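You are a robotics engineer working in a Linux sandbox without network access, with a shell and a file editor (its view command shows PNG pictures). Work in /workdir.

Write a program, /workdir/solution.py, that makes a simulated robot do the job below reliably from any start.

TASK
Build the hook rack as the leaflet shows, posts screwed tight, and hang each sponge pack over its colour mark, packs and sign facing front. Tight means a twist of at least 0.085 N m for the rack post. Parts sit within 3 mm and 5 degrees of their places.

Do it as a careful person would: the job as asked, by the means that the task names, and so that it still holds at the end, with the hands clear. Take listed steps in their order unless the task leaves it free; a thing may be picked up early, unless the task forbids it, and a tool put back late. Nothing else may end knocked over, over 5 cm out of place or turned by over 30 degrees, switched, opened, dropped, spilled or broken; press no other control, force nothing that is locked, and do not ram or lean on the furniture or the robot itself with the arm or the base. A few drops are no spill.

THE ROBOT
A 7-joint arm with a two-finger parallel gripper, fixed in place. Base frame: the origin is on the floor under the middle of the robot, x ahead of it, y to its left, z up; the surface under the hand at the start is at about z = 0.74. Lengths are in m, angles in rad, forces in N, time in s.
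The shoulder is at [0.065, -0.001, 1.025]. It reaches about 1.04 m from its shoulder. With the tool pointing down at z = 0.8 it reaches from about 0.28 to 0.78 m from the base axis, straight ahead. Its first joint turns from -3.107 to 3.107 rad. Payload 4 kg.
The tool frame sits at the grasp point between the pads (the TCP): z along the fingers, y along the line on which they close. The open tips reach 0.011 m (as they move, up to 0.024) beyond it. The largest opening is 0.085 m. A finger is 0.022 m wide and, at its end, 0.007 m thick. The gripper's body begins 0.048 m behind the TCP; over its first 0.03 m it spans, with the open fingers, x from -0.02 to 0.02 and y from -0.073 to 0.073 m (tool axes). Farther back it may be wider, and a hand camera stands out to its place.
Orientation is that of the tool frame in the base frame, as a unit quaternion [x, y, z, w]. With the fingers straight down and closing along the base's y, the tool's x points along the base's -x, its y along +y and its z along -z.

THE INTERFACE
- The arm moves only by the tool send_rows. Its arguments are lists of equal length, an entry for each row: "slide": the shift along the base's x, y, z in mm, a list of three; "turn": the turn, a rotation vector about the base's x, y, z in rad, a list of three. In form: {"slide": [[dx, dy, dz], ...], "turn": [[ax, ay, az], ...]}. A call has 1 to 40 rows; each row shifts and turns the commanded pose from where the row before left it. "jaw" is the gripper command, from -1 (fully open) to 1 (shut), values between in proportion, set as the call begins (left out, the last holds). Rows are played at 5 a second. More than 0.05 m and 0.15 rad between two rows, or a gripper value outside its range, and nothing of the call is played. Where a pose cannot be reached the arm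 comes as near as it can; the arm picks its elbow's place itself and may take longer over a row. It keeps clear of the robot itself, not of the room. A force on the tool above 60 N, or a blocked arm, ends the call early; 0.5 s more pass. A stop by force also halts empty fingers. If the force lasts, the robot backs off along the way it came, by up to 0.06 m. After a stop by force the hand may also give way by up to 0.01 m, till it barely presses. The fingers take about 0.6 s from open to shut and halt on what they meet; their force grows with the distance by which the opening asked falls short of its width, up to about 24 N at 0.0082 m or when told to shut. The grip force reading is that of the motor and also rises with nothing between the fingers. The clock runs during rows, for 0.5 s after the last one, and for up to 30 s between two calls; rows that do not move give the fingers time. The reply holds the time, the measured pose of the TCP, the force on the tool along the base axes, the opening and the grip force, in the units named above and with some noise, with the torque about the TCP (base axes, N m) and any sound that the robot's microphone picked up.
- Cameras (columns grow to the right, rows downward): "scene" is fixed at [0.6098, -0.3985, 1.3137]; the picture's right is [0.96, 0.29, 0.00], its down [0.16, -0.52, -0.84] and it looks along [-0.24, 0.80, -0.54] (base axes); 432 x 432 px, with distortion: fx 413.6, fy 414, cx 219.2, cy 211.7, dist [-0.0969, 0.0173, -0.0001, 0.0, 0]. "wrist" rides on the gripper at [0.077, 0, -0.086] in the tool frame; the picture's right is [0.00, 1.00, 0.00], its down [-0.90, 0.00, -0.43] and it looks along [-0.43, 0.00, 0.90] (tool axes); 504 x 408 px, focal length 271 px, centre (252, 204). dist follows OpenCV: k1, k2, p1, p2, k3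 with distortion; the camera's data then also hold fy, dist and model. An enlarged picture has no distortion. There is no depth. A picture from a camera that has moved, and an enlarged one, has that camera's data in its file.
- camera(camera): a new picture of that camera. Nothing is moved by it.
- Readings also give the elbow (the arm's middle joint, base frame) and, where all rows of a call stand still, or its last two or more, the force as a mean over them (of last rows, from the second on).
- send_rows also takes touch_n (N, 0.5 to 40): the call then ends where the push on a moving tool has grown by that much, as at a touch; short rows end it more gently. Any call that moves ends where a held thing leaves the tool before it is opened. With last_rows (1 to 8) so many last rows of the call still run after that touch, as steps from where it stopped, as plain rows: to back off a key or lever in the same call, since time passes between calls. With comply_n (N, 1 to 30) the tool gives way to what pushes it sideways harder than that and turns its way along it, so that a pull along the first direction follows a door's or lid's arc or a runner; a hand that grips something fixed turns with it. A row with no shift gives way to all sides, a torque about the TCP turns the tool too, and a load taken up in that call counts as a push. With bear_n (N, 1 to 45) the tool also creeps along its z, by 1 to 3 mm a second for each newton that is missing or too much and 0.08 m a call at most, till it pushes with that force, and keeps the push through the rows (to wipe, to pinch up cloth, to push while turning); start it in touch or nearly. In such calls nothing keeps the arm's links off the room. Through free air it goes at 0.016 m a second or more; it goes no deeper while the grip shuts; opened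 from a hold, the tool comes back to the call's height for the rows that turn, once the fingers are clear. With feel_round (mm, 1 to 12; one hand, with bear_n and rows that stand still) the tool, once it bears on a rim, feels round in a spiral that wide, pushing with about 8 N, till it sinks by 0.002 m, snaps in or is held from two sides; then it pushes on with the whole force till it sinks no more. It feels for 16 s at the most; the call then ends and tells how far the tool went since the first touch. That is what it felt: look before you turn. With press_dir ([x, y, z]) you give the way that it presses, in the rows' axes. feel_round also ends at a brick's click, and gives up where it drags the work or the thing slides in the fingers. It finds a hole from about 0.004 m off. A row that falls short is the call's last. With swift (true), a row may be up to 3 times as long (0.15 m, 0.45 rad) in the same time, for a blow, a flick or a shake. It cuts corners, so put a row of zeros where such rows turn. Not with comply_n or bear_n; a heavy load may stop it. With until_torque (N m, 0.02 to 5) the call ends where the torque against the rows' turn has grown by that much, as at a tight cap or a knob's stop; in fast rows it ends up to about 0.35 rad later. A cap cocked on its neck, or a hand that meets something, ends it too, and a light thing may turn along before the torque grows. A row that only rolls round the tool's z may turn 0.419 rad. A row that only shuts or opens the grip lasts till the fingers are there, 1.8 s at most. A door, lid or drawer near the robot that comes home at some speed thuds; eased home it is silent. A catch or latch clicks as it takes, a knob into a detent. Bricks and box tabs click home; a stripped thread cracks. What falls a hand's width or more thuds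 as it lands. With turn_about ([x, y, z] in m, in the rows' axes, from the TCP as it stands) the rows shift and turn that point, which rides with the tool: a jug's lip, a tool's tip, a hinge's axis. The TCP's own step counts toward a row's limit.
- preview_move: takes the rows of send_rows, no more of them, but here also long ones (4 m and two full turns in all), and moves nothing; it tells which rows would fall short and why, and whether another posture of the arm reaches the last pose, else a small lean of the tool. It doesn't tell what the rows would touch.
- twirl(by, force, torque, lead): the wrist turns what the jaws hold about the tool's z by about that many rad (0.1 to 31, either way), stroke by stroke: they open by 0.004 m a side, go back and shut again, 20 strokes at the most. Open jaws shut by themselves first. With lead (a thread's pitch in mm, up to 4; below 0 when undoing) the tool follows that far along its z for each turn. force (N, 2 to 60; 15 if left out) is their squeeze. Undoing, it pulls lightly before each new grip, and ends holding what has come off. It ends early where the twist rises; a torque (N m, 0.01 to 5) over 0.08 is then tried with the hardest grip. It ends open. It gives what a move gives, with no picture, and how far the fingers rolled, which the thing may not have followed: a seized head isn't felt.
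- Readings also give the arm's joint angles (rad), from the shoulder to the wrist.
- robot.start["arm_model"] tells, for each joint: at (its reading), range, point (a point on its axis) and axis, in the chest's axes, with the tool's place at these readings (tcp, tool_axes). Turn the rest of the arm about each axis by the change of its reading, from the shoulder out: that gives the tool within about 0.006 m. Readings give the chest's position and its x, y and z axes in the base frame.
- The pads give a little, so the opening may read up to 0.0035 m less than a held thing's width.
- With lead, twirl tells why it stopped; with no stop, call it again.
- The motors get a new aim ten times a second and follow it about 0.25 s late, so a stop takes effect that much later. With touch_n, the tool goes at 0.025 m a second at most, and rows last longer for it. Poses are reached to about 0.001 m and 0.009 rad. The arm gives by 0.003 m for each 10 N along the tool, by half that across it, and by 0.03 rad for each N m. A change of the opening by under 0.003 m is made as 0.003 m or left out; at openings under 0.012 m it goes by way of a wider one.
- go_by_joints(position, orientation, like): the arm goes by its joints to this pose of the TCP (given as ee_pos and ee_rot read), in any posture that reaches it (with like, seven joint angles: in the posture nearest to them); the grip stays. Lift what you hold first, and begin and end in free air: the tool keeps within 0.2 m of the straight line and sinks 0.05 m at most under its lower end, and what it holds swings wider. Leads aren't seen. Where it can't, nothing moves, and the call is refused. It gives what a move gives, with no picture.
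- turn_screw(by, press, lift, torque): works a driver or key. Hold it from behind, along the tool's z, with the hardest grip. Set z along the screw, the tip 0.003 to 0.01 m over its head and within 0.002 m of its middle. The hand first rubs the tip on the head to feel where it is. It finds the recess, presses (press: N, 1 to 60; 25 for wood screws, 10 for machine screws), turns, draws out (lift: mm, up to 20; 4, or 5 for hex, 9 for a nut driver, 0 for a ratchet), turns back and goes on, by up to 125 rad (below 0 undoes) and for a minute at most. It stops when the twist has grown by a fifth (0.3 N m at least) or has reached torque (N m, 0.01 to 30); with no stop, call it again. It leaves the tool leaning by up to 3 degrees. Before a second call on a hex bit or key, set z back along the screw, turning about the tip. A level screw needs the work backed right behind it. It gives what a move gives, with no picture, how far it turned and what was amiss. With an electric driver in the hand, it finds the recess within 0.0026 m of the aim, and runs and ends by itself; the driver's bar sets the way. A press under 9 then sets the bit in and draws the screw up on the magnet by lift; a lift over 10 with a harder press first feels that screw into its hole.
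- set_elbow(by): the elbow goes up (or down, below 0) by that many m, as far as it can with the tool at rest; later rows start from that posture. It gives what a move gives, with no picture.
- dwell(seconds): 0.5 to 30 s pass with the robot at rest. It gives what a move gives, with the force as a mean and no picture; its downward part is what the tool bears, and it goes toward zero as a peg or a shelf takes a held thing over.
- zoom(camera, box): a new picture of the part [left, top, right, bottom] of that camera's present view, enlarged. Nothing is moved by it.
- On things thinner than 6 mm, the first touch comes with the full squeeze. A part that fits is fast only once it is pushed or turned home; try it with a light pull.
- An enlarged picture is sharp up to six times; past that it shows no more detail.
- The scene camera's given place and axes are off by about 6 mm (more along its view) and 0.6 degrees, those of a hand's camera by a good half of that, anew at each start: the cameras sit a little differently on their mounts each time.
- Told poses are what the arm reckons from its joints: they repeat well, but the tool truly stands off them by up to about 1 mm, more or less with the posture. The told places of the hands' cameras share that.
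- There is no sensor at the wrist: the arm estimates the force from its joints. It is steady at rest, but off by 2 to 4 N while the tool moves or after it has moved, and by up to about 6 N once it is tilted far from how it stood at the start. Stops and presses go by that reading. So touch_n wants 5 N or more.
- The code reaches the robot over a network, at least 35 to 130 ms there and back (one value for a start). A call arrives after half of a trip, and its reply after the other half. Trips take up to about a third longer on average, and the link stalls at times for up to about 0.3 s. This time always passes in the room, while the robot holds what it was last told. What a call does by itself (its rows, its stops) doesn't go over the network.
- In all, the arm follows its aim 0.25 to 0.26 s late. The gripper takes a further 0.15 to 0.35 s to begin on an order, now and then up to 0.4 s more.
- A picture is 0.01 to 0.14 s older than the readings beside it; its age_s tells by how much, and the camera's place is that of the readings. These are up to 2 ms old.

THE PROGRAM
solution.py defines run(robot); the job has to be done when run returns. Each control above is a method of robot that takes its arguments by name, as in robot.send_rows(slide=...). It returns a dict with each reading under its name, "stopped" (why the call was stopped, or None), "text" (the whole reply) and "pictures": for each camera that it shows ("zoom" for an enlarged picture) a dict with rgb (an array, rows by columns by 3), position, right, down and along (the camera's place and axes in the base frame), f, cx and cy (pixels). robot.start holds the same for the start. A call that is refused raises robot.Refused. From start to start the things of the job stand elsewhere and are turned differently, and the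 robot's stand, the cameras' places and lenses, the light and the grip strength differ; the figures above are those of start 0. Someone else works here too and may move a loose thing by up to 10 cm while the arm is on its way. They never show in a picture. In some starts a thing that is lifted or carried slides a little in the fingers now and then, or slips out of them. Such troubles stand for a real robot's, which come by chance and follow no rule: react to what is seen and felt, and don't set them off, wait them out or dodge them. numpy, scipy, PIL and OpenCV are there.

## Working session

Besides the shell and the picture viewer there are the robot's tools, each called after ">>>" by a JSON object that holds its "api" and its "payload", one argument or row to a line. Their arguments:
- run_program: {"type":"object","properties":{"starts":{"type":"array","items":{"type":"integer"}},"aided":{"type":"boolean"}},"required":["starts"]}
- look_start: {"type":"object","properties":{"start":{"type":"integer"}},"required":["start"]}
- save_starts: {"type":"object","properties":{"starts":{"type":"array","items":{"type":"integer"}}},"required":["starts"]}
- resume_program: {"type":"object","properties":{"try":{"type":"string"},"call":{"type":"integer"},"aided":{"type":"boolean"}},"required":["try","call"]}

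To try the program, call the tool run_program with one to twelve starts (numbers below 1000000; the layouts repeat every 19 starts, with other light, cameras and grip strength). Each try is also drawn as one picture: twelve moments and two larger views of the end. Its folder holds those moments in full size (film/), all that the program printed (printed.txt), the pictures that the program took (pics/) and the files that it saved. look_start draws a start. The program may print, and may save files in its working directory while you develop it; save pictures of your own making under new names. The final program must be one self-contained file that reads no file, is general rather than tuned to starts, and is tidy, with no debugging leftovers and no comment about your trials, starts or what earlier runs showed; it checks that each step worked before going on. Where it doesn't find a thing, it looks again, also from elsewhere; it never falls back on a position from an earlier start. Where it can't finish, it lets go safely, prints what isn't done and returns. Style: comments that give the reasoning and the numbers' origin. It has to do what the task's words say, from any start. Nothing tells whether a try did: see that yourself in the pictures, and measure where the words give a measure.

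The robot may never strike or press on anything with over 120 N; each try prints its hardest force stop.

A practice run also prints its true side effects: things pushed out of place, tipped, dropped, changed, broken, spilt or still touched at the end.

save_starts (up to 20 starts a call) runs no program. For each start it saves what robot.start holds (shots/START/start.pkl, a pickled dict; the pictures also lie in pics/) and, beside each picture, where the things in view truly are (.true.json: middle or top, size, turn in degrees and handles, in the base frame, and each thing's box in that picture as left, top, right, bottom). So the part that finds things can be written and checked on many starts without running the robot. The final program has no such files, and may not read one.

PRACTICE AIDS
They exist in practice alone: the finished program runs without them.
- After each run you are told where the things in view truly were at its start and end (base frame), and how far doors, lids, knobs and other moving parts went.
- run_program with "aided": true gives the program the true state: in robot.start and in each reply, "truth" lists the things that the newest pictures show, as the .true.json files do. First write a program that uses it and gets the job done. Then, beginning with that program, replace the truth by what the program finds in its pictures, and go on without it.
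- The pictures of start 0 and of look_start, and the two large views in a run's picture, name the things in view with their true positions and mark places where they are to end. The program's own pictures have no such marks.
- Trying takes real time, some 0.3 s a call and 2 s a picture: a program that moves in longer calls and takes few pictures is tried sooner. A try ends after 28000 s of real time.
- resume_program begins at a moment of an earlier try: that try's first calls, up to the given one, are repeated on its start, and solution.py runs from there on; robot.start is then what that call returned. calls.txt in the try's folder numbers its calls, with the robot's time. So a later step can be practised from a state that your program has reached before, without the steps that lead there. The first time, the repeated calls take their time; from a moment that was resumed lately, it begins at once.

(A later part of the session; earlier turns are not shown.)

```bash
cd /workdir && cat src/f_arm.py src/g_scene.py
```

```text
# ---------------------------------------------------------------- moving the arm

def tool_axes(yaw, pitch=0.0):
    """Fingers down with the camera on the side of yaw; pitch tips the fingers toward that side."""
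    return (turn(Z * yaw) @ turn(-Y * pitch))[:3, :3] @ np.diag([1.0, -1.0, -1.0])


def tool_yaw(T):
    """The tool's turn about the vertical, whatever its lean."""
    return np.arctan2(T[1, 0] + T[0, 1], T[0, 0] - T[1, 1])


def glide(a, b, speed, spin=None):
    """One pose a row from a to b, easing in and out. speed is the peak in mm a row.

    spin is the turn about the vertical, for when it isn't to go the short way round.
    """
    spin = wrap(tool_yaw(b) - tool_yaw(a)) if spin is None else spin
    lean = rotvec(inv(a) @ turn(-Z * spin) @ b)
    way = b[:3, 3] - a[:3, 3]
    # A row may turn 0.15 rad; the easing's peak is 1.5 times its mean.
    n = int(1.5 * max(np.linalg.norm(way) / speed, (abs(spin) + np.linalg.norm(lean)) / 0.14)) + 1
    shares = [t * t * (3 - 2 * t) for t in np.arange(1, n + 1) / n]
    return [pose(a[:3, 3] + s * way, (turn(Z * spin * s) @ a @ turn(lean * s))[:3, :3]) for s in shares]


LEAST_BACK = 30  # the hand starts and ends a grip at least this far back along its fingers


class Arm:
    """The robot's controls in terms of tool poses."""

    def __init__(self, robot):
        self.robot = robot
        self.note(robot.start)
        model = robot.start["arm_model"]
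        joints = 1000 * (np.array(model["point"]) + robot.start["chest position"])
        self.shoulder = np.array([*joints[0, :2], joints[1, 2]])
        self.upper, self.fore, self.wrist = (np.linalg.norm(a - b) for a, b in (
            (joints[1], joints[3]), (joints[3], joints[5]), (joints[5], self.tool[:3, 3])))
        self.mount = np.eye(4)  # how the wrist camera truly sits, seen from where it is told to
        self.whole = View(robot.start["pictures"]["wrist"])
        self.size = np.array(self.whole.rgb.shape[1::-1])
        self.lens = inv(self.tool) @ self.whole.told

    def note(self, reply):
        self.reply = reply
        self.tool = pose(1000 * np.array(reply["ee_pos"]), Rotation.from_quat(reply["ee_rot"]).as_matrix())
        self.opening = 1000 * reply["grip_width"]
        self.force = np.array(reply["contact_force"])
        return reply["stopped"]

    def azimuth(self, T):
        return bearing(T[:3, 3] - self.wrist * T[:3, 2] - self.shoulder)

    def posture(self, T):
        """The wrist's distance from the shoulder, and the last three joints' angles with the elbow on top."""
        x, z = T[:3, 0], T[:3, 2]
        span = T[:3, 3] - self.wrist * z - self.shoulder
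        d = np.linalg.norm(span)
        out, aside = span / d, heading(bearing(span) + np.pi / 2)
        along = min((d * d + self.fore ** 2 - self.upper ** 2) / (2 * d * self.fore), 1)
        forearm = along * out - np.sqrt(max(1 - along ** 2, 0)) * cross(out, aside)
        hinge = unit(cross(forearm, z))
        return (d, np.arctan2(-z @ aside, z @ cross(aside, forearm)), angle_between(forearm, z),
                np.arctan2(x @ hinge, x @ cross(z, hinge)))

    def strain(self, T):
        """0 for an easy pose, more near the joints' limits, infinite out of reach."""
        d, twist, bend, roll = self.posture(T)
        # The wrist bends by 2.04 at most, and flips over if it is led past straight.
        if not (280 < d < self.upper + self.fore - 12 and 0.25 < bend < 1.9 and abs(twist) < 2.1):
            return np.inf
        # A straight elbow makes the joints whirl; the last joint stops at 3.05.
        return (max(0, d - 690) / 30 + max(0, 0.5 - bend) * 4 + max(0, bend - 1.6) * 3
                + max(0, abs(twist) - 1.3) * 2 + max(0, abs(roll) - 2.3) * 1.5)

    def can_follow(self, poses):
        """Whether all are within reach, without winding up the last joint. The elbow lends it a little."""
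        rolls = np.unwrap([self.reply["joint angles"][6], *(self.posture(T)[3] for T in poses)])
        return all(self.strain(T) < np.inf for T in poses) and abs(rolls[-1]) < 3.25 and np.abs(rolls).max() < 3.5

    def raise_elbow(self):
        """The elbow drifts sideways as the hand turns, until some joint meets its limit."""
        if abs(self.reply["joint angles"][2]) > 0.7 and abs(self.posture(self.tool)[3]) < 2.8:
            t, q, T = self.reply['time_s'], self.reply['joint angles'], self.tool  #DBG
            self.note(self.robot.set_elbow(by=0.3))
            LOG('elbow', round(self.reply['time_s'] - t, 1), q, self.reply['joint angles'], (self.tool - T)[:3, 3])

    @property
    def flipped(self):
        _, _, elbow, _, twist, bend, _ = self.reply["joint angles"]
        return abs(elbow) > 2.2 or abs(twist) > 2.4 or bend < 0

    def play(self, poses, rest=2, **options):
        """Go through the poses, one a row, then rest for some rows. Tells why it was stopped."""
        poses = [self.tool, *poses]
        poses += poses[-1:] * rest
        slides = [(b[:3, 3] - a[:3, 3]).tolist() for a, b in zip(poses, poses[1:])]
        turns = [rotvec(b @ inv(a)).tolist() for a, b in zip(poses, poses[1:])]
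        for i in range(0, len(slides), 40):
            stopped = self.note(self.robot.send_rows(slide=slides[i:i + 40], turn=turns[i:i + 40], **options))
            if stopped:
                LOG('stopped', self.tool[:3, 3], self.force, self.opening, stopped[:90], self.reply.get('sound'))
                return stopped
        return None

    def move(self, goal, speed=20, **options):
        return self.play(glide(self.tool, goal, speed), **options)

    def jaws(self, opening):
        self.play([], rest=1, jaw=float(np.clip(1 - opening / 42.5, -1, 1)))

    def view(self, picture):
        view = View(picture, self.mount, opening=self.opening)
        view.tool = view.told @ inv(self.lens)
        KEEP(view, picture)
        return view

    def zoom(self, low, high):
        return self.robot.zoom(camera="wrist", box=np.round([*low, *high]).astype(int).tolist())["pictures"]["zoom"]

    def picture(self):
        return self.view(self.robot.camera(camera="wrist")["pictures"]["wrist"])

    def close_up(self, points):
        """A picture enlarged to frame the points."""
        self.whole.told = self.tool @ self.lens
        self.whole.remount(self.mount)
        pixels = np.clip(self.whole.project(points)[0], 0, self.size)
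        half = self.size / 2 * np.clip(((np.ptp(pixels, axis=0) + 24) / self.size).max(), 0.25, 1)
        middle = np.clip((pixels.min(0) + pixels.max(0)) / 2, half, self.size - half)
        return self.view(self.zoom(middle - half, middle + half))

    def mosaic(self):
        """The whole view twice as fine, put together from its enlarged quarters."""
        half = self.size / 2
        tiles = [[self.zoom(half * (i, j), half * (i + 1, j + 1)) for i in (0, 1)] for j in (0, 1)]
        return self.view(dict(tiles[0][0], rgb=np.vstack([np.hstack([t["rgb"] for t in row]) for row in tiles])))

    def viewpoint(self, eye, yaw, pitch):
        """The tool pose that puts the camera at a place, leant further if it is far out."""
        T = pose(axes=tool_axes(yaw, pitch * DEG))
        return self.within_reach(pose(eye - (T @ self.lens)[:3, 3]) @ T, eye)

    def within_reach(self, T, about):
        """The pose, leant in or out about a point as far as the arm needs to reach it with ease."""
        axis = np.cross(heading(bearing(about - self.shoulder)), Z)
        leans = sorted(range(-20, 45, 4), key=abs)
        return min((turn(axis * lean * DEG, about) @ T for lean in leans), key=lambda P: max(self.strain(P), 0.3))

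    def drawn_back(self, T, by):
        """The pose drawn back along the fingers by that much, or as far as the arm's reach allows."""
        poses = [T @ shift(z=-back) for back in np.linspace(by, LEAST_BACK, 5)]
        return min(poses, key=lambda P: max(self.strain(P), 0.8))

    def unwind(self, azimuth):
        """Go high over the table by the joints, into the plain posture with the elbow up."""
        self.move(shift(z=max(0, 1090 - self.tool[2, 3])) @ self.tool, 40)
        place = self.shoulder + 400 * heading(azimuth) + 65 * Z
        quaternion = Rotation.from_matrix(tool_axes(azimuth, 20 * DEG)).as_quat()
        self.note(self.robot.go_by_joints(position=(place / 1000).tolist(), orientation=quaternion.tolist(),
                                          like=[float(azimuth), 0.0, 0.0, 1.8, 0.0, 1.0, 0.0]))



# ---------------------------------------------------------------- what is where

def resting(shape, about_x=0, about_y=0, ground=0.0):
    """The shape turned by these degrees, with its lowest point on the ground."""
    R = turn(Y * about_y * DEG) @ turn(X * about_x * DEG)
    return shift(z=ground - apply(R, shape.corners)[:, 2].min()) @ R


class Grip:
    """A way to hold a part: the tool's pose in the part's frame.

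    The fingertips end depth beyond the point and come from above, but for a lean (in degrees) about
    the line on which they close. They open by play on each side first. Not every grip will do for
    fitting the part. To reach a thin part far out, the hand may take it askew, tipped toward one
    pad: the part rights itself between the pads as they close.
    """

    def __init__(self, point, closing, lean, width, depth, cost, fits, play, skew):
        approach = turn(closing * lean * DEG)[:3, :3] @ -Z
        self.tool = pose(point + approach * (depth - fingertip(width)), frame(approach, closing))
        self.take = self.tool @ turn(X * skew * DEG, Z * (fingertip(width) - 8))
        self.width, self.gap, self.fits = width, width + 2 * play, fits
        self.cost = cost + abs(lean) / 40 + abs(skew) / 10 + (8 - play) / 6


def grips(point, closing, leans, width, depth, cost=0.0, fits=True, skews=(0,)):
    """Grips with the camera on either side, and with ample or little room for the fingers."""
    return [Grip(np.array(point), side * closing, side * lean, width, depth, cost, fits, play, skew)
            for lean in leans for side in (1, -1) for play in (8, 4) for skew in skews]


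def either(*angles):
    return sorted({*angles, *(-a for a in angles)})


class Kind:
    """A kind of part.

    rests lists the ways in which it may lie, the usual ones first, each with the turn about the
    vertical after which its edges look the same. spins are the turns about its own z that make no
    difference to the job. sure is the least share of edges that a clear view of it confirms. back is
    how far from a grip the fingertips are well above the whole part. front gives points of its printed face that are pale and points that are coloured; on its back they
    aren't both. glint is a shape with the edges that show best from afar.
    """

    def __init__(self, name, shape, rests, sure, back=0, holds=(), spins=(0,), front=None, glint=None):
        self.name, self.shape, self.rests, self.sure, self.back = name, shape, rests, sure, back
        self.holds, self.spins, self.front, self.glint = holds, spins, front, glint or shape
        self.middle = (shape.corners.min(0) + shape.corners.max(0)) / 2

    @cached_property
    def grips(self):
        """Those of the holds in which the open hand stays clear of the part itself."""
        return [grip for grip in self.holds
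                if hand(round(grip.gap)).distance(apply(inv(grip.take), self.shape.cloud)).min() > 1.5]


HALF, FULL = np.pi, 2 * np.pi
# A post can be screwed in only if it is held from above. Leaning grips, near its centre of mass,
# serve to stand it up or to fetch it from afar.
POSTS = Kind("post", POST, [(resting(POST), 0), (resting(POST, 94), FULL)], 0.33, 75,
             grips((0, 0, 96), X, [0], 14, 0)
             + grips((0, 0, 100), X, either(30, 45), 14, 10, 0.5, False)
             + grips((0, 0, 55), X, either(40, 50, 60, 75), 14, 2, 0, False)
             + grips((0, 0, 55), X, either(90, 105, 120), 14, 5, 0, False),
             spins=np.arange(24) * 15 * DEG,
             glint=Shape([rod((0, 0, 0), (0, 0, 14), 15), rod((0, 0, 14), (0, 0, SHOULDER), 5),
                          rod((0, 0, SHOULDER), (0, 0, POST_HEIGHT), 3.2)], step=1))
# Bar and sign are held off their middle, toward the camera, so that it sees one of the rings.
BARS = Kind("bar", BAR, [(resting(BAR), HALF), (resting(BAR, 90), FULL)], 0.6, 45,
            [g for x in (-42, 42) for g in grips((x, 0, 3), Y, [0], 6, 0)
             + grips((x, 0, 6), Y, either(0, 15, 30), 6, 0, 0.2, skews=either(0, 7, 14)) if g.tool[0, 0] * x > 0], spins=(0, HALF))
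SIGNS = Kind("sign", SIGN, [(resting(SIGN), HALF), (resting(SIGN, 101), FULL)], 0.6, 50,
             [g for x in (-42, 42) for g in grips((x, 0, 22), Y, either(0, 15, 30), 4, 0, skews=either(0, 7, 14))
              if g.tool[0, 0] * x > 0],
             front=([(x, -2, 28) for x in (-98, -82, 82, 98)], [(x, -2, 40) for x in (-62, -55, 55, 62)]))
PACKS = Kind("pack", PACK, [(resting(PACK), HALF), (resting(PACK, 90), FULL), (resting(PACK, 0, 90), FULL)], 0.5, 58,
             grips((0, 0, 54), X, either(0, 15, 30, 45, 60), 44, 6)
             + grips((0, 0, 35), Y, either(0, 30, 45, 60, 90), 30, 6, 1, False),
             front=([(x, -15, z) for x in (-11, 11) for z in (37, 42)],
                    [(x, -15, z) for x in (-3, 3) for z in (17, 20)]))
# A hook is held across its saddle, with the fingertips short of its rod.
HOOKS = Kind("hook", HOOK, [(resting(HOOK, *angles, ground), FULL) for ground in (0, PLATE)
                       for angles in ((4, 0), (0, 90), (0, -90), (-9, 180))] + [(resting(HOOK, 18), FULL)], 0.44, 45,
             grips((0, 0, ROD_Z), Y, either(0, 15, 30, 45, 60), 12.6, -4.7)
             + [g for x in (-10, 10) for g in grips((x, 0, ROD_Z), Y, either(0, 15), 12.6, -4.7, 0.6)]
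             + grips((0, 0, 2), Y, either(90), 12.6, 3, 0, False)
             + grips((0, 0, -5), X, either(0, 20), 16, 6, 1, False)
             + grips((0, -28, ROD_Z), X, either(0, 20), 3.5, 2.5, 1.2, False))
HOLDERS = Kind("holder", HOLDER, [(resting(HOLDER), FULL)], 0.5)
STOCK = ((SIGNS, 1), (BARS, 1), (PACKS, 3), (POSTS, 2), (HOLDERS, 1), (HOOKS, 3))


class Thing:
    """A part with its pose, and how well the last pictures of it matched."""

    def __init__(self, kind, T, score=1.0):
        self.kind, self.pose, self.score = kind, T, score
        self.colour = None
        self.snags = 0  # how often no grip was found for it; its like go first, which may make room

    @property
    def middle(self):
        return apply(self.pose, self.kind.middle)

    @property
    def solid(self):
        return self.kind.shape.moved(self.pose)

    def overlaps(self, other):
        """Whether the two would have to pass through each other. Unlike parts may nest closely."""
        near = 0.5 if other.kind is self.kind else -1.5
        return (other.solid.distance(apply(self.pose, self.kind.shape.cloud[::3])) < near).mean() > 0.12

    def remeasured(self, views, others, closely=False):
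        """The part as these views show it.

        From afar only a hook is taken to lean on things. A close look also tries the part further
        along its length, since a long part's edges match nearly as well when it has been shifted.
        """
        free = 6 if closely or self.kind is HOOKS else 1
        length = np.eye(3)[np.ptp(self.kind.shape.corners, axis=0).argmax()]
        guesses = [self.pose @ pose(d * length) for d in ((0, -6, 6, -12, 12) if closely else (0,))]
        return Thing(self.kind, *best_fit(self.kind.shape, guesses, views, (3, 3, free, free, free, 3),
                                          (3, 1.5, 0.7), others))

    def read_print(self, views, others):
        """Turn the pose so that the print is on its front, and note the colour.

        Gives how plain it was: a square view of one face is worth 0.35.
        """
        evidence = 0.0
        for view, side in itertools.product(views, (1, -1)):
            points = apply(self.pose, np.array(self.kind.front) * [1, side, 1])
            squarely = -side * self.pose[:3, 1] @ unit(view.eye - self.middle)
            if squarely > 0.25 and view.shows(points.reshape(-1, 3), others).all():
                rgb = view.colours(points) + 1
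                pale, coloured = (1 - rgb.min(2) / rgb.max(2)).mean(1)
                evidence += side * squarely * np.clip(0.65 - pale / coloured, -0.35, 0.35)
        if evidence < 0:
            self.pose = self.pose @ turn(Z * HALF)
        return abs(evidence)


def best_views(views, thing, others=None):
    """The five finest of the views that show most of a thing."""
    corners = apply(thing.pose, thing.kind.shape.corners[::3])
    return sorted((v for v in views if v.shows(corners, others).mean() > 0.55),
                  key=lambda v: np.linalg.norm(v.eye - thing.middle) / v.focal)[:5]


def hue(views, points, others=None):
    """The most strongly coloured of what the points show, as a direction that shade and glare don't change."""
    rgb = np.vstack([view.colours(points[None])[0][view.shows(points, others)] for view in views])
    rgb = rgb[np.argsort(np.ptp(rgb, axis=1))[len(rgb) // 2:]]
    return unit(np.median(unit(rgb - rgb.mean(1, keepdims=True)), axis=0))


class Scene:
    """Everything known about the table."""

    def __init__(self, base):
        self.base = base
        self.leaflet = None
        self.loose, self.fitted = [], {}
        self.clutter = np.zeros((0, 3))
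        self.table_colour = None
        self.mirages = []  # matches from afar that a close look didn't bear out

    def things(self, without=None):
        return [t for t in [*self.loose, *self.fitted.values()] if t is not without]

    def shapes(self, without=None):
        return ([(BASE, self.base)] + [(LEAFLET, self.leaflet)] * (self.leaflet is not None)
                + [(t.kind.shape, t.pose) for t in self.things(without)])

    def others(self, without=None):
        """All that may hide a thing."""
        return Shape([solid for shape, T in self.shapes(without) for solid in shape.moved(T).solids])

    def obstacles(self, without=None):
        return np.vstack([self.clutter] + [apply(T, shape.cloud) for shape, T in self.shapes(without)])

    def remeasure_rack(self, views, slack):
        """Move the base, and all that is fitted to it, to where the views show them."""
        parts = [solid for thing in self.fitted.values() for solid in thing.solid.moved(inv(self.base)).solids]
        rack = Shape(BASE.solids + parts, BASE.drawn, 3)
        others = sum((thing.solid for thing in self.loose), LEAFLET.moved(self.leaflet))
        base, score = fit(rack, self.base, views, (slack, slack, 0.1, 0.01, 0.01, slack / 4),
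                          (2 * slack, 1.5, 0.7, 0.5), others)
        LOG('rack', apply(inv(self.base), base[:3, 3]), round(rotvec(base @ inv(self.base))[2] / DEG, 2), round(score, 2))
        for thing in self.fitted.values():
            thing.pose = base @ inv(self.base) @ thing.pose
        self.base = base
        return score

    def take_stock(self, views, middle, half):
        """Check the loose parts that the views show, and search them for the ones that are missing."""
        for thing in list(self.loose):
            others = self.others(thing)
            near = best_views(views, thing, others)
            if len(near) > 1:
                now = thing.remeasured(near, others)
                thing.pose, thing.score = now.pose, now.score
                if now.score < 0.7 * thing.kind.sure:
                    self.loose.remove(thing)
        field = Field(views, middle, half, self.table_colour)
        for shape, T in self.shapes():
            field.explain(shape, T, flat=shape in (BASE, HOLDER))
        for kind, count in STOCK:
            missing = count - sum(t.kind is kind for t in self.things())
            for thing in self.identify(field, kind, missing) if missing > 0 else []:
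                if kind is PACKS:
                    thing.colour = hue(best_views(views, thing), apply(thing.pose, PACK.cloud[::5]))
                self.loose.append(thing)
                field.explain(kind.shape, thing.pose, flat=kind is HOLDERS)
        LOG('stock', *[f'{t.kind.name}{t.middle[0]:.0f},{t.middle[1]:.0f},{t.middle[2]:.0f}:{t.score:.2f}' for t in self.loose])
        return field

    def guesses(self, field, kind, count):
        """Lists of poses at which parts of a kind may lie, the likeliest list first."""
        for holder in (t for t in self.loose if t.kind is HOLDERS and kind is HOOKS):
            yield [holder.pose @ shift(x, 0, RAIL) @ turn(X * 3 * DEG) for x in range(-55, 56, 5)]
        for rest, period in kind.rests:
            poses = field.search(kind.glint if period == FULL else kind.shape, rest, count + 8, period)
            # From afar, one end may pass for the other.
            yield poses + [turn(Z * HALF, apply(T, kind.middle)) @ T for T in poses[:count + 2] if period == FULL]

    def identify(self, field, kind, count):
        """The best matches of a kind that show in two views and don't share their place with anything."""
        found, best, others = [], [], self.others()
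        taken = self.things() + [t for t in self.mirages if t.kind is kind]
        for poses in self.guesses(field, kind, count):
            for thing in (Thing(kind, T) for T in poses):
                views = best_views(field.views, thing, others)
                if len(views) > 1:
                    found.append(thing.remeasured(views, others))
            best = []
            for thing in sorted(found, key=lambda t: -t.score):
                if thing.score > 0.75 * kind.sure and not any(thing.overlaps(t) for t in best + taken):
                    best.append(thing)
            if sum(t.score > kind.sure for t in best) >= count:
                break
        return best[:count]


def clearance(points, shape, T):
    """How far a shape at a pose stays from the points and from the table, up to 40 mm."""
    points = apply(inv(T), points)
    points = points[((points > shape.corners.min(0) - 40) & (points < shape.corners.max(0) + 40)).all(1)]
    above = apply(T, shape.corners)[:, 2].min() - TABLE
    return min(40, above, shape.distance(points).min() if len(points) else 40)
```

```bash
cd /workdir && sed -n 1,330p src/h_job.py
```

```text
# ---------------------------------------------------------------- the job

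class Slot:
    """A place in the rack for one part, which comes down into it from a height.

    The part is in once it is no more than slack short of its place.
    """

    def __init__(self, name, kind, place, height=0.0, slack=2.0):
        self.name, self.kind, self.place, self.height, self.slack = name, kind, place, height, slack


BAR_Y, BAR_Z = STUDS[0][1], PLATE + SHOULDER
SIDES = ("left", "middle", "right")
PACK_Y = -34.0  # the leaflet's view from above has the packs this far in front of the bar
# In the leaflet's order. Each part starts about 10 mm above whatever it goes onto.
# A post sinks onto its stud only as far as the thread's start, about 5 mm above the plate.
SLOTS = ([Slot(f"{side} post", POSTS, shift(x, y, PLATE), 22, 6.5) for side, (x, y) in zip(SIDES[::2], STUDS)]
         + [Slot("bar", BARS, shift(0, BAR_Y, BAR_Z), 47)]
         + [Slot(f"{side} hook", HOOKS, shift(x, BAR_Y, BAR_Z + NOTCH_FLOOR), 32) for side, x in zip(SIDES, MARKS)]
         + [Slot(f"{side} pack", PACKS, shift(x, BAR_Y + PACK_Y, BAR_Z + NOTCH_FLOOR + ROD_Z - 3.25 - HOLE_Z), 0, 3)
            for side, x in zip(SIDES, MARKS)]
         + [Slot("sign", SIGNS, shift(0, BAR_Y, BAR_Z + BAR_HEIGHT), 29)])
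# Where a part won't go on, it is offered again this far aside (mm, mm, degrees), as the fits are close.
OFFERS = ((0, 0, 0), (0, 0.8, 0), (0, -0.8, 0), (1.3, 0, 0), (-1.3, 0, 0), (0, 0, 0.5), (0, 0, -0.5),
          (0, 1.8, 0), (0, -1.8, 0))
RELEASE = 8     # how much wider than a part the fingers open to let it go
TWIST = 0.15    # N m: well over the 0.085 asked for, as the wrist only estimates it
REACH = 695     # how far from its first axis the arm can hold a post upright over a stud
SETBACKS = 25   # the job is given up after so many


class Job:
    def __init__(self, robot):
        self.robot, self.arm = robot, Arm(robot)
        self.scene, self.mark_colours, self.surveyed = None, None, False
        self.held, self.grip, self.hold = None, None, None  # the part, how it is held, its pose in the tool
        self.setbacks = 0

    # ------------------------------------------------------------ getting about

    def body(self):
        shape = hand(round(self.arm.opening))
        return shape + self.held.kind.shape.moved(self.hold) if self.held else shape

    def play(self, poses, **options):
        stopped = self.arm.play(poses, **options)
        if stopped:
            raise Trouble(f"the arm stopped: {stopped}")

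    def move(self, goal, speed=20, **options):
        self.play(glide(self.arm.tool, goal, speed), **options)

    def ways(self, goal):
        """Ways up, across and down to a pose, the lowest first, as lists of poses with their turns."""
        arm = self.arm

        def raised(T, height, upright):
            T = pose((*T[:2, 3], max(T[2, 3], height)), tool_axes(tool_yaw(T)) if upright else T[:3, :3])
            return T if arm.strain(T) < 1.5 else arm.within_reach(T, T[:3, 3])

        lowest = max(arm.tool[2, 3], goal[2, 3])
        for height, upright in itertools.product([0, *np.arange(lowest, max(lowest, 1100) + 90, 30)], (False, True)):
            up, over = (raised(T, height, upright) if height else T for T in (arm.tool, goal))
            spin = wrap(tool_yaw(over) - tool_yaw(up))
            for spin in (spin, spin - np.copysign(FULL, spin)):
                yield [(arm.tool, up, None), (up, over, spin), (over, goal, None)]

    def travel(self, goal):
        """Go to a pose by the lowest way that passes well clear of everything."""
        arm, body = self.arm, self.body()
        if arm.flipped and not self.held:
            LOG('flipped', arm.reply['joint angles'])
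            arm.unwind(arm.azimuth(arm.tool))
        points = self.scene.obstacles(self.held) if self.scene else np.zeros((0, 3))
        ends = [(T[:3, 3], min(8, clearance(points, body, T) - 1.5)) for T in (arm.tool, goal)]
        if ends[1][1] < 0:
            raise Trouble("there is no room for the hand")

        def clear(T):
            # Near its ends a way may be as tight as they are.
            wanted = min(20, *(room + max(0, np.linalg.norm(T[:3, 3] - end) - 60) / 4 for end, room in ends))
            return clearance(points, body, T) >= wanted

        for legs in self.ways(goal):
            poses = [T for a, b, spin in legs for T in glide(a, b, 25, spin)]
            if arm.can_follow(poses[1:]) and all(map(clear, poses)):
                self.play([T for a, b, spin in legs for T in glide(a, b, 30 if self.held else 45, spin)])
                arm.raise_elbow()
                if np.linalg.norm((arm.tool - goal)[:3, 3]) > 4 or np.linalg.norm(rotvec(arm.tool @ inv(goal))) > 0.04:
                    LOG('missed', (arm.tool - goal)[:3, 3], rotvec(arm.tool @ inv(goal)), arm.reply['joint angles'])
                    raise Trouble("the arm fell short of a pose")
                return
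        raise Trouble("no clear way for the hand")

    def look_from(self, point, out, aside, up, pitch=15, yaw=0):
        """Bring the camera to a place given from a point, as the robot faces it; higher if there is no room."""
        azimuth = bearing(point - self.arm.shoulder)
        points, body = self.scene.obstacles(self.held), self.body()
        for more in range(0, 200, 20):
            eye = point + out * heading(azimuth) + aside * heading(azimuth + HALF / 2) + (up + more) * Z
            T = self.arm.viewpoint(eye, azimuth + yaw * DEG, pitch)
            if self.arm.strain(T) < np.inf and clearance(points, body, T) > 25:
                return self.travel(T)
        raise Trouble("no room to look from")

    # ------------------------------------------------------------ finding things

    def prepare(self):
        """Find the base, calibrate the camera on it, and survey the table."""
        arm = self.arm
        start = arm.azimuth(arm.tool)
        arm.unwind(start)
        arm.jaws(85)
        for radius, swing in itertools.product((520, 620, 430), (-20, -40, 0, -60, 20, -80, 40, 60)):
            azimuth = start + swing * DEG
            self.travel(arm.viewpoint(arm.shoulder * [1, 1, 0] + radius * heading(azimuth) + 1180 * Z, azimuth, 22))
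            base = find_base(arm.picture())
            if base is not None:
                break
        else:
            raise Trouble("the base is nowhere to be seen")
        self.scene = scene = Scene(base)
        views, close = [], []
        # From this high the hand clears the posts, and on the robot's side it clears the leaflet.
        marks = apply(base, np.vstack(BASE.drawn)[:, :3])
        for out, aside, pitch, yaw in ((-130, 0, 25, 0), (-20, 150, 0, 80), (-20, -90, 35, 80), (60, 0, 0, 0),
                                       (-20, -150, 0, -80), (-20, 90, 35, -80)):
            self.look_from(marks.mean(0), out, aside, 320, pitch, yaw)
            views.append(arm.picture())
            close.append(arm.close_up(marks))
        arm.mount, scene.base, score = calibrate(close, arm.close_up(apply(arm.tool, Shape(pads(arm.opening)).corners)), base)
        LOG('mount', arm.mount[:3, 3], rotvec(arm.mount) * 1000, desc(scene.base), score)
        if score < 0.5:
            raise Trouble("the camera's calibration doesn't fit")
        for view in views:
            view.remount(arm.mount)
        scene.table_colour = table_colour(views, scene.base)
        self.mark_colours = [hue(views, apply(scene.base, circle((x, MARK_Y, PLATE), 6)[:, :3])) for x in MARKS]
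        self.survey(views)
        self.fetch_base()
        self.surveyed = True

    def survey(self, views=(), shift_by=0):
        """Look over the whole table; shift_by moves the viewpoints, to see past what hid something."""
        scene, views = self.scene, list(views)
        centre = scene.base[:3, 3]
        self.arm.jaws(85)
        for out, aside, pitch in ((20, 280, 18), (20, 0, 18), (20, -280, 18), (-190, -260, 20), (-190, 0, 15), (-190, 260, 20)):
            self.look_from(centre, out + shift_by / 2, aside + shift_by, 400, pitch)
            views.append(self.arm.mosaic())
        middle = pose((*centre[:2], TABLE)) @ turn(Z * bearing(centre - self.arm.shoulder)) @ shift(x=-30)
        half = (340, 520)
        if scene.leaflet is None:
            field = Field(views, middle, half, scene.table_colour, 4)
            field.explain(BASE, scene.base, flat=True)
            guess = field.search(LEAFLET_FOOT, turn(-Z * 135 * DEG), 1, HALF / 2)[0]  # it faces the robot
            scene.leaflet = fit(LEAFLET_FOOT, guess, views, (5, 5, 0.5, 0.3, 0.3, 2), (4, 2, 1))[0]
        scene.clutter = scene.take_stock(views, middle, half).clutter()

    def close_ups(self, thing, extra=False):
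        """Whole and enlarged pictures of a thing, from its left and right."""
        arm, whole, close = self.arm, [], []
        if arm.opening < 80:
            arm.jaws(85)
        side = np.sign(np.cross(thing.middle - arm.shoulder, arm.tool[:3, 3] - thing.middle)[2]) or 1
        for out, aside, pitch in [(-60, 90 * side, 15), (-60, -90 * side, 15)] + [(90, 0, 0)] * extra:
            self.look_from(thing.middle, out, aside, 220, pitch)
            whole.append(arm.picture())
            close.append(arm.close_up(thing.solid.corners))
        return whole, close

    def candidates(self, slot):
        """The loose parts that could go into a slot: one that is nearly in it, else upright and plain ones first."""
        things = [t for t in self.scene.loose if t.kind is slot.kind]
        if slot.kind is PACKS:
            wanted = MARKS.index(round(slot.place[0, 3]))
            things = [t for t in things if np.argmax(np.array(self.mark_colours) @ t.colour) == wanted]
        return sorted(things, key=lambda t: (t.snags, not self.nearly_in(t, slot), t.pose[2, 2] < 0.9, -t.score))

    def nearly_in(self, thing, slot):
        return (thing.kind is not POSTS and thing.pose[2, 2] > 0.9
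                and np.linalg.norm(thing.pose[:3, 3] - (self.scene.base @ slot.place)[:3, 3]) < 35)

    def confirm(self, thing, again):
        """Measure a loose part closely. If it isn't there, search round its place. Tells whether it is known now."""
        scene = self.scene
        whole, close = self.close_ups(thing, extra=again)
        others = scene.others(thing)
        now = thing.remeasured(close, others, closely=True)
        LOG('close', thing.kind.name, desc(now.pose), round(now.score, 2), (now.middle - thing.middle))
        if now.score > thing.kind.sure:
            thing.pose, thing.score = now.pose, now.score
            return not thing.kind.front or thing.read_print(close, others) > 0.08
        scene.loose.remove(thing)
        scene.mirages += [thing] * again
        scene.take_stock(whole, pose((*thing.middle[:2], TABLE)), (170, 170))
        return False

    def locate(self, slot):
        """A loose part for a slot, measured closely just now."""
        self.scene.mirages.clear()
        for attempt in range(7):
            if not self.candidates(slot) or attempt == 4:
                self.survey(shift_by=(0, 70, -70)[(attempt + self.setbacks) % 3])
            for thing in self.candidates(slot)[:1]:
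                if self.confirm(thing, attempt > 0):
                    return thing
        raise Trouble(f"no {slot.kind.name} is to be found")

    # ------------------------------------------------------------ planning a grip

    def route(self, slot):
        """The poses through which a part goes into its slot."""
        place = self.scene.base @ slot.place
        if slot.kind is not PACKS:
            return [shift(z=slot.height) @ place, place]
        # The hole follows the hook's rod over its bent tip, and then sinks onto it.
        hook = self.scene.fitted[slot.name.replace("pack", "hook")].pose
        holes = apply(hook, [np.array(HOOK_TIP) - 26 * Y, np.array(HOOK_TIP) - 6 * Y, HOOK_TIP,
                             (0, BEND_Y, ROD_Z), (0, PACK_Y, ROD_Z), (0, PACK_Y, ROD_Z - 2.7)])
        return [pose(hole - HOLE_Z * Z, place[:3, :3]) for hole in holes]

    def ranked(self, tool, routes):
        """The routes that the arm can take a part along with the tool at that pose on it, the easiest first."""
        arm, costs = self.arm, []
        for route in routes:
            first, last = route[0] @ tool, route[-1] @ tool
            if last[2, 2] < -0.2:  # the hand comes from above
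                costs.append((max(map(arm.strain, (first, last, last @ shift(z=-LEAST_BACK))))
                              + abs(arm.posture(last)[3]) / 5 + 2 * (1 + last[2, 2]), route))
        return sorted((c for c in costs if c[0] < 8), key=lambda c: c[0])

    @staticmethod
    def first_clear(kind, tool, ranked, points, shut, opened):
        """The first of these routes that has room for the hand, also as it opens and draws back."""
        for cost, route in ranked[:40]:
            tools = [P @ tool for P in route]
            if (all(clearance(points, hand(round(shut)), T) > 1.5 for T in tools[::-1])
                    and all(clearance(points, hand(round(opened)), tools[-1] @ shift(z=-back)) > 2
                            for back in np.linspace(0, kind.back, 6))):
                return cost, route
        return np.inf, None

    def plan(self, thing, routes, fitting):
        """The easiest grip that takes a part from where it lies along one of the routes.

        Gives the grip, the part's pose as it is to be gripped, and the route; or None.
        """
        kind, points = thing.kind, self.scene.obstacles(thing)
        spins = [turn(Z * spin) for spin in kind.spins]
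        starts = [[thing.pose @ S] for S in spins]
        routes = [[P @ S for P in route] for route in routes for S in spins]
        options = [(grip, self.ranked(grip.take, starts)) for grip in kind.grips if grip.fits or not fitting]
        options = [(grip, a, self.ranked(grip.tool, routes)) for grip, a in options if a]
        options = sorted(((grip.cost + a[0][0] + b[0][0], grip, a, b) for grip, a, b in options if b),
                         key=lambda option: option[0])
        best, least = None, np.inf
        for bound, grip, a, b in options:
            if bound >= least:
                break
            cost, start = self.first_clear(kind, grip.take, a, points, grip.width, grip.gap)
            if start:
                more, route = self.first_clear(kind, grip.tool, b, points, grip.width, grip.width + RELEASE)
                if grip.cost + cost + more < least:
                    best, least = (grip, start[0], route), grip.cost + cost + more
        LOG('plan', kind.name, fitting, round(least, 2), best and (best[0].width, best[0].gap, best[0].take[:3, 2].round(2), np.array(self.arm.posture(best[1] @ best[0].take)), np.array(self.arm.posture(best[2][-1] @ best[0].tool))))
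        return best

    def parking(self, thing, rest, keep_free=None):
        """Routes down onto free places of the table, at which the part will be easy to take again."""
        arm, kind, points = self.arm, thing.kind, self.scene.obstacles(thing)
        if keep_free is not None:
            points = np.vstack([points, keep_free])
        rest = shift(*-apply(rest, kind.middle)[:2]) @ rest
        azimuth = bearing(self.scene.base[:3, 3] - arm.shoulder)
        spots = [arm.shoulder * [1, 1, 0] + radius * heading(azimuth + swing) + TABLE * Z
                 for radius in range(300, 660, 25) for swing in np.arange(-400, 400, 25) / radius]
        room = [min(60, np.linalg.norm((points - spot)[:, :2], axis=1).min()) for spot in spots]
        chosen = []
        for i in np.argsort([np.linalg.norm(spot - thing.middle) / 20 - r for spot, r in zip(spots, room)])[:200]:
            if all(np.linalg.norm(spots[i] - other) > 45 for other in chosen) and len(chosen) < 12:
                chosen.append(spots[i])
        yaws = [0] if kind is POSTS and rest[2, 2] > 0.9 else np.arange(12) * FULL / 12
        places = [pose(spot) @ turn(Z * yaw) @ rest for spot in chosen for yaw in yaws]
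        low = points[points[:, 2] < TABLE + 20]
        righting = [turn(Z * spin) @ grip.take for grip in kind.grips for spin in kind.spins
                    if grip.gap > grip.width + 10 and grip.tool[2, 2] < -0.45]
        return [[shift(z=25) @ P, P] for P in places
                if clearance(points, kind.shape, shift(z=16) @ P) > 15
                and kind.shape.distance(apply(inv(P), low)).min() > 12
                and any(T[2, 2] < -0.7 and arm.strain(T) < 0.5 for T in (P @ tool for tool in righting))]

    def rests(self, thing):
        """The ways to set a part down: upright if possible, else as it lay."""
        shape, as_it_lay = thing.kind.shape, pose(axes=thing.pose[:3, :3])
        # A hook is let go just above the table, as the fingertips may reach lower than its rod.
        upright = resting(HOOK, 4, ground=2.5) if thing.kind is HOOKS else resting(shape)
        return [upright, shift(z=-apply(as_it_lay, shape.corners)[:, 2].min()) @ as_it_lay]

    # ------------------------------------------------------------ handling a part

    def squeeze(self):
        """The opening to ask for. A pack is a light carton: 4 mm under its width gives about 7 N."""
        return self.grip.width - 4 if self.held.kind is PACKS else 0

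    def holding(self):
        return self.held is not None and self.squeeze() + 1.5 < self.arm.opening < self.grip.width + 3

    def pick(self, thing, grip, start):
        arm, kind = self.arm, thing.kind
        grip.cost += 0.5  # so that another grip gets its turn if this one keeps failing
        arm.jaws(grip.gap)
        self.travel(arm.drawn_back(start @ grip.take, kind.back))
        for back, speed in ((15, 10), (0, 4)):
            # The part may have been moved since it was last seen.
            view = arm.close_up(apply(start, kind.shape.corners))
            start, score = fit(kind.shape, start, [view], (1.5, 1.5, 0.2, 0.1, 0.1, 1), (2, 1, 0.5),
                               self.scene.others(thing))
            LOG('hover', back, desc(start), round(score, 2))
            if score < 0.65 * kind.sure:
                raise Trouble(f"the {kind.name} isn't where it was")
            self.move(start @ grip.take @ shift(z=-back), speed, touch_n=8)
        self.held, self.grip, self.hold = thing, grip, inv(grip.tool)
        arm.jaws(self.squeeze())
        LOG('closed', arm.opening, arm.reply['grasp_force'], arm.force)
        if not self.holding() or arm.opening < grip.width - 4:
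            self.held = None
```

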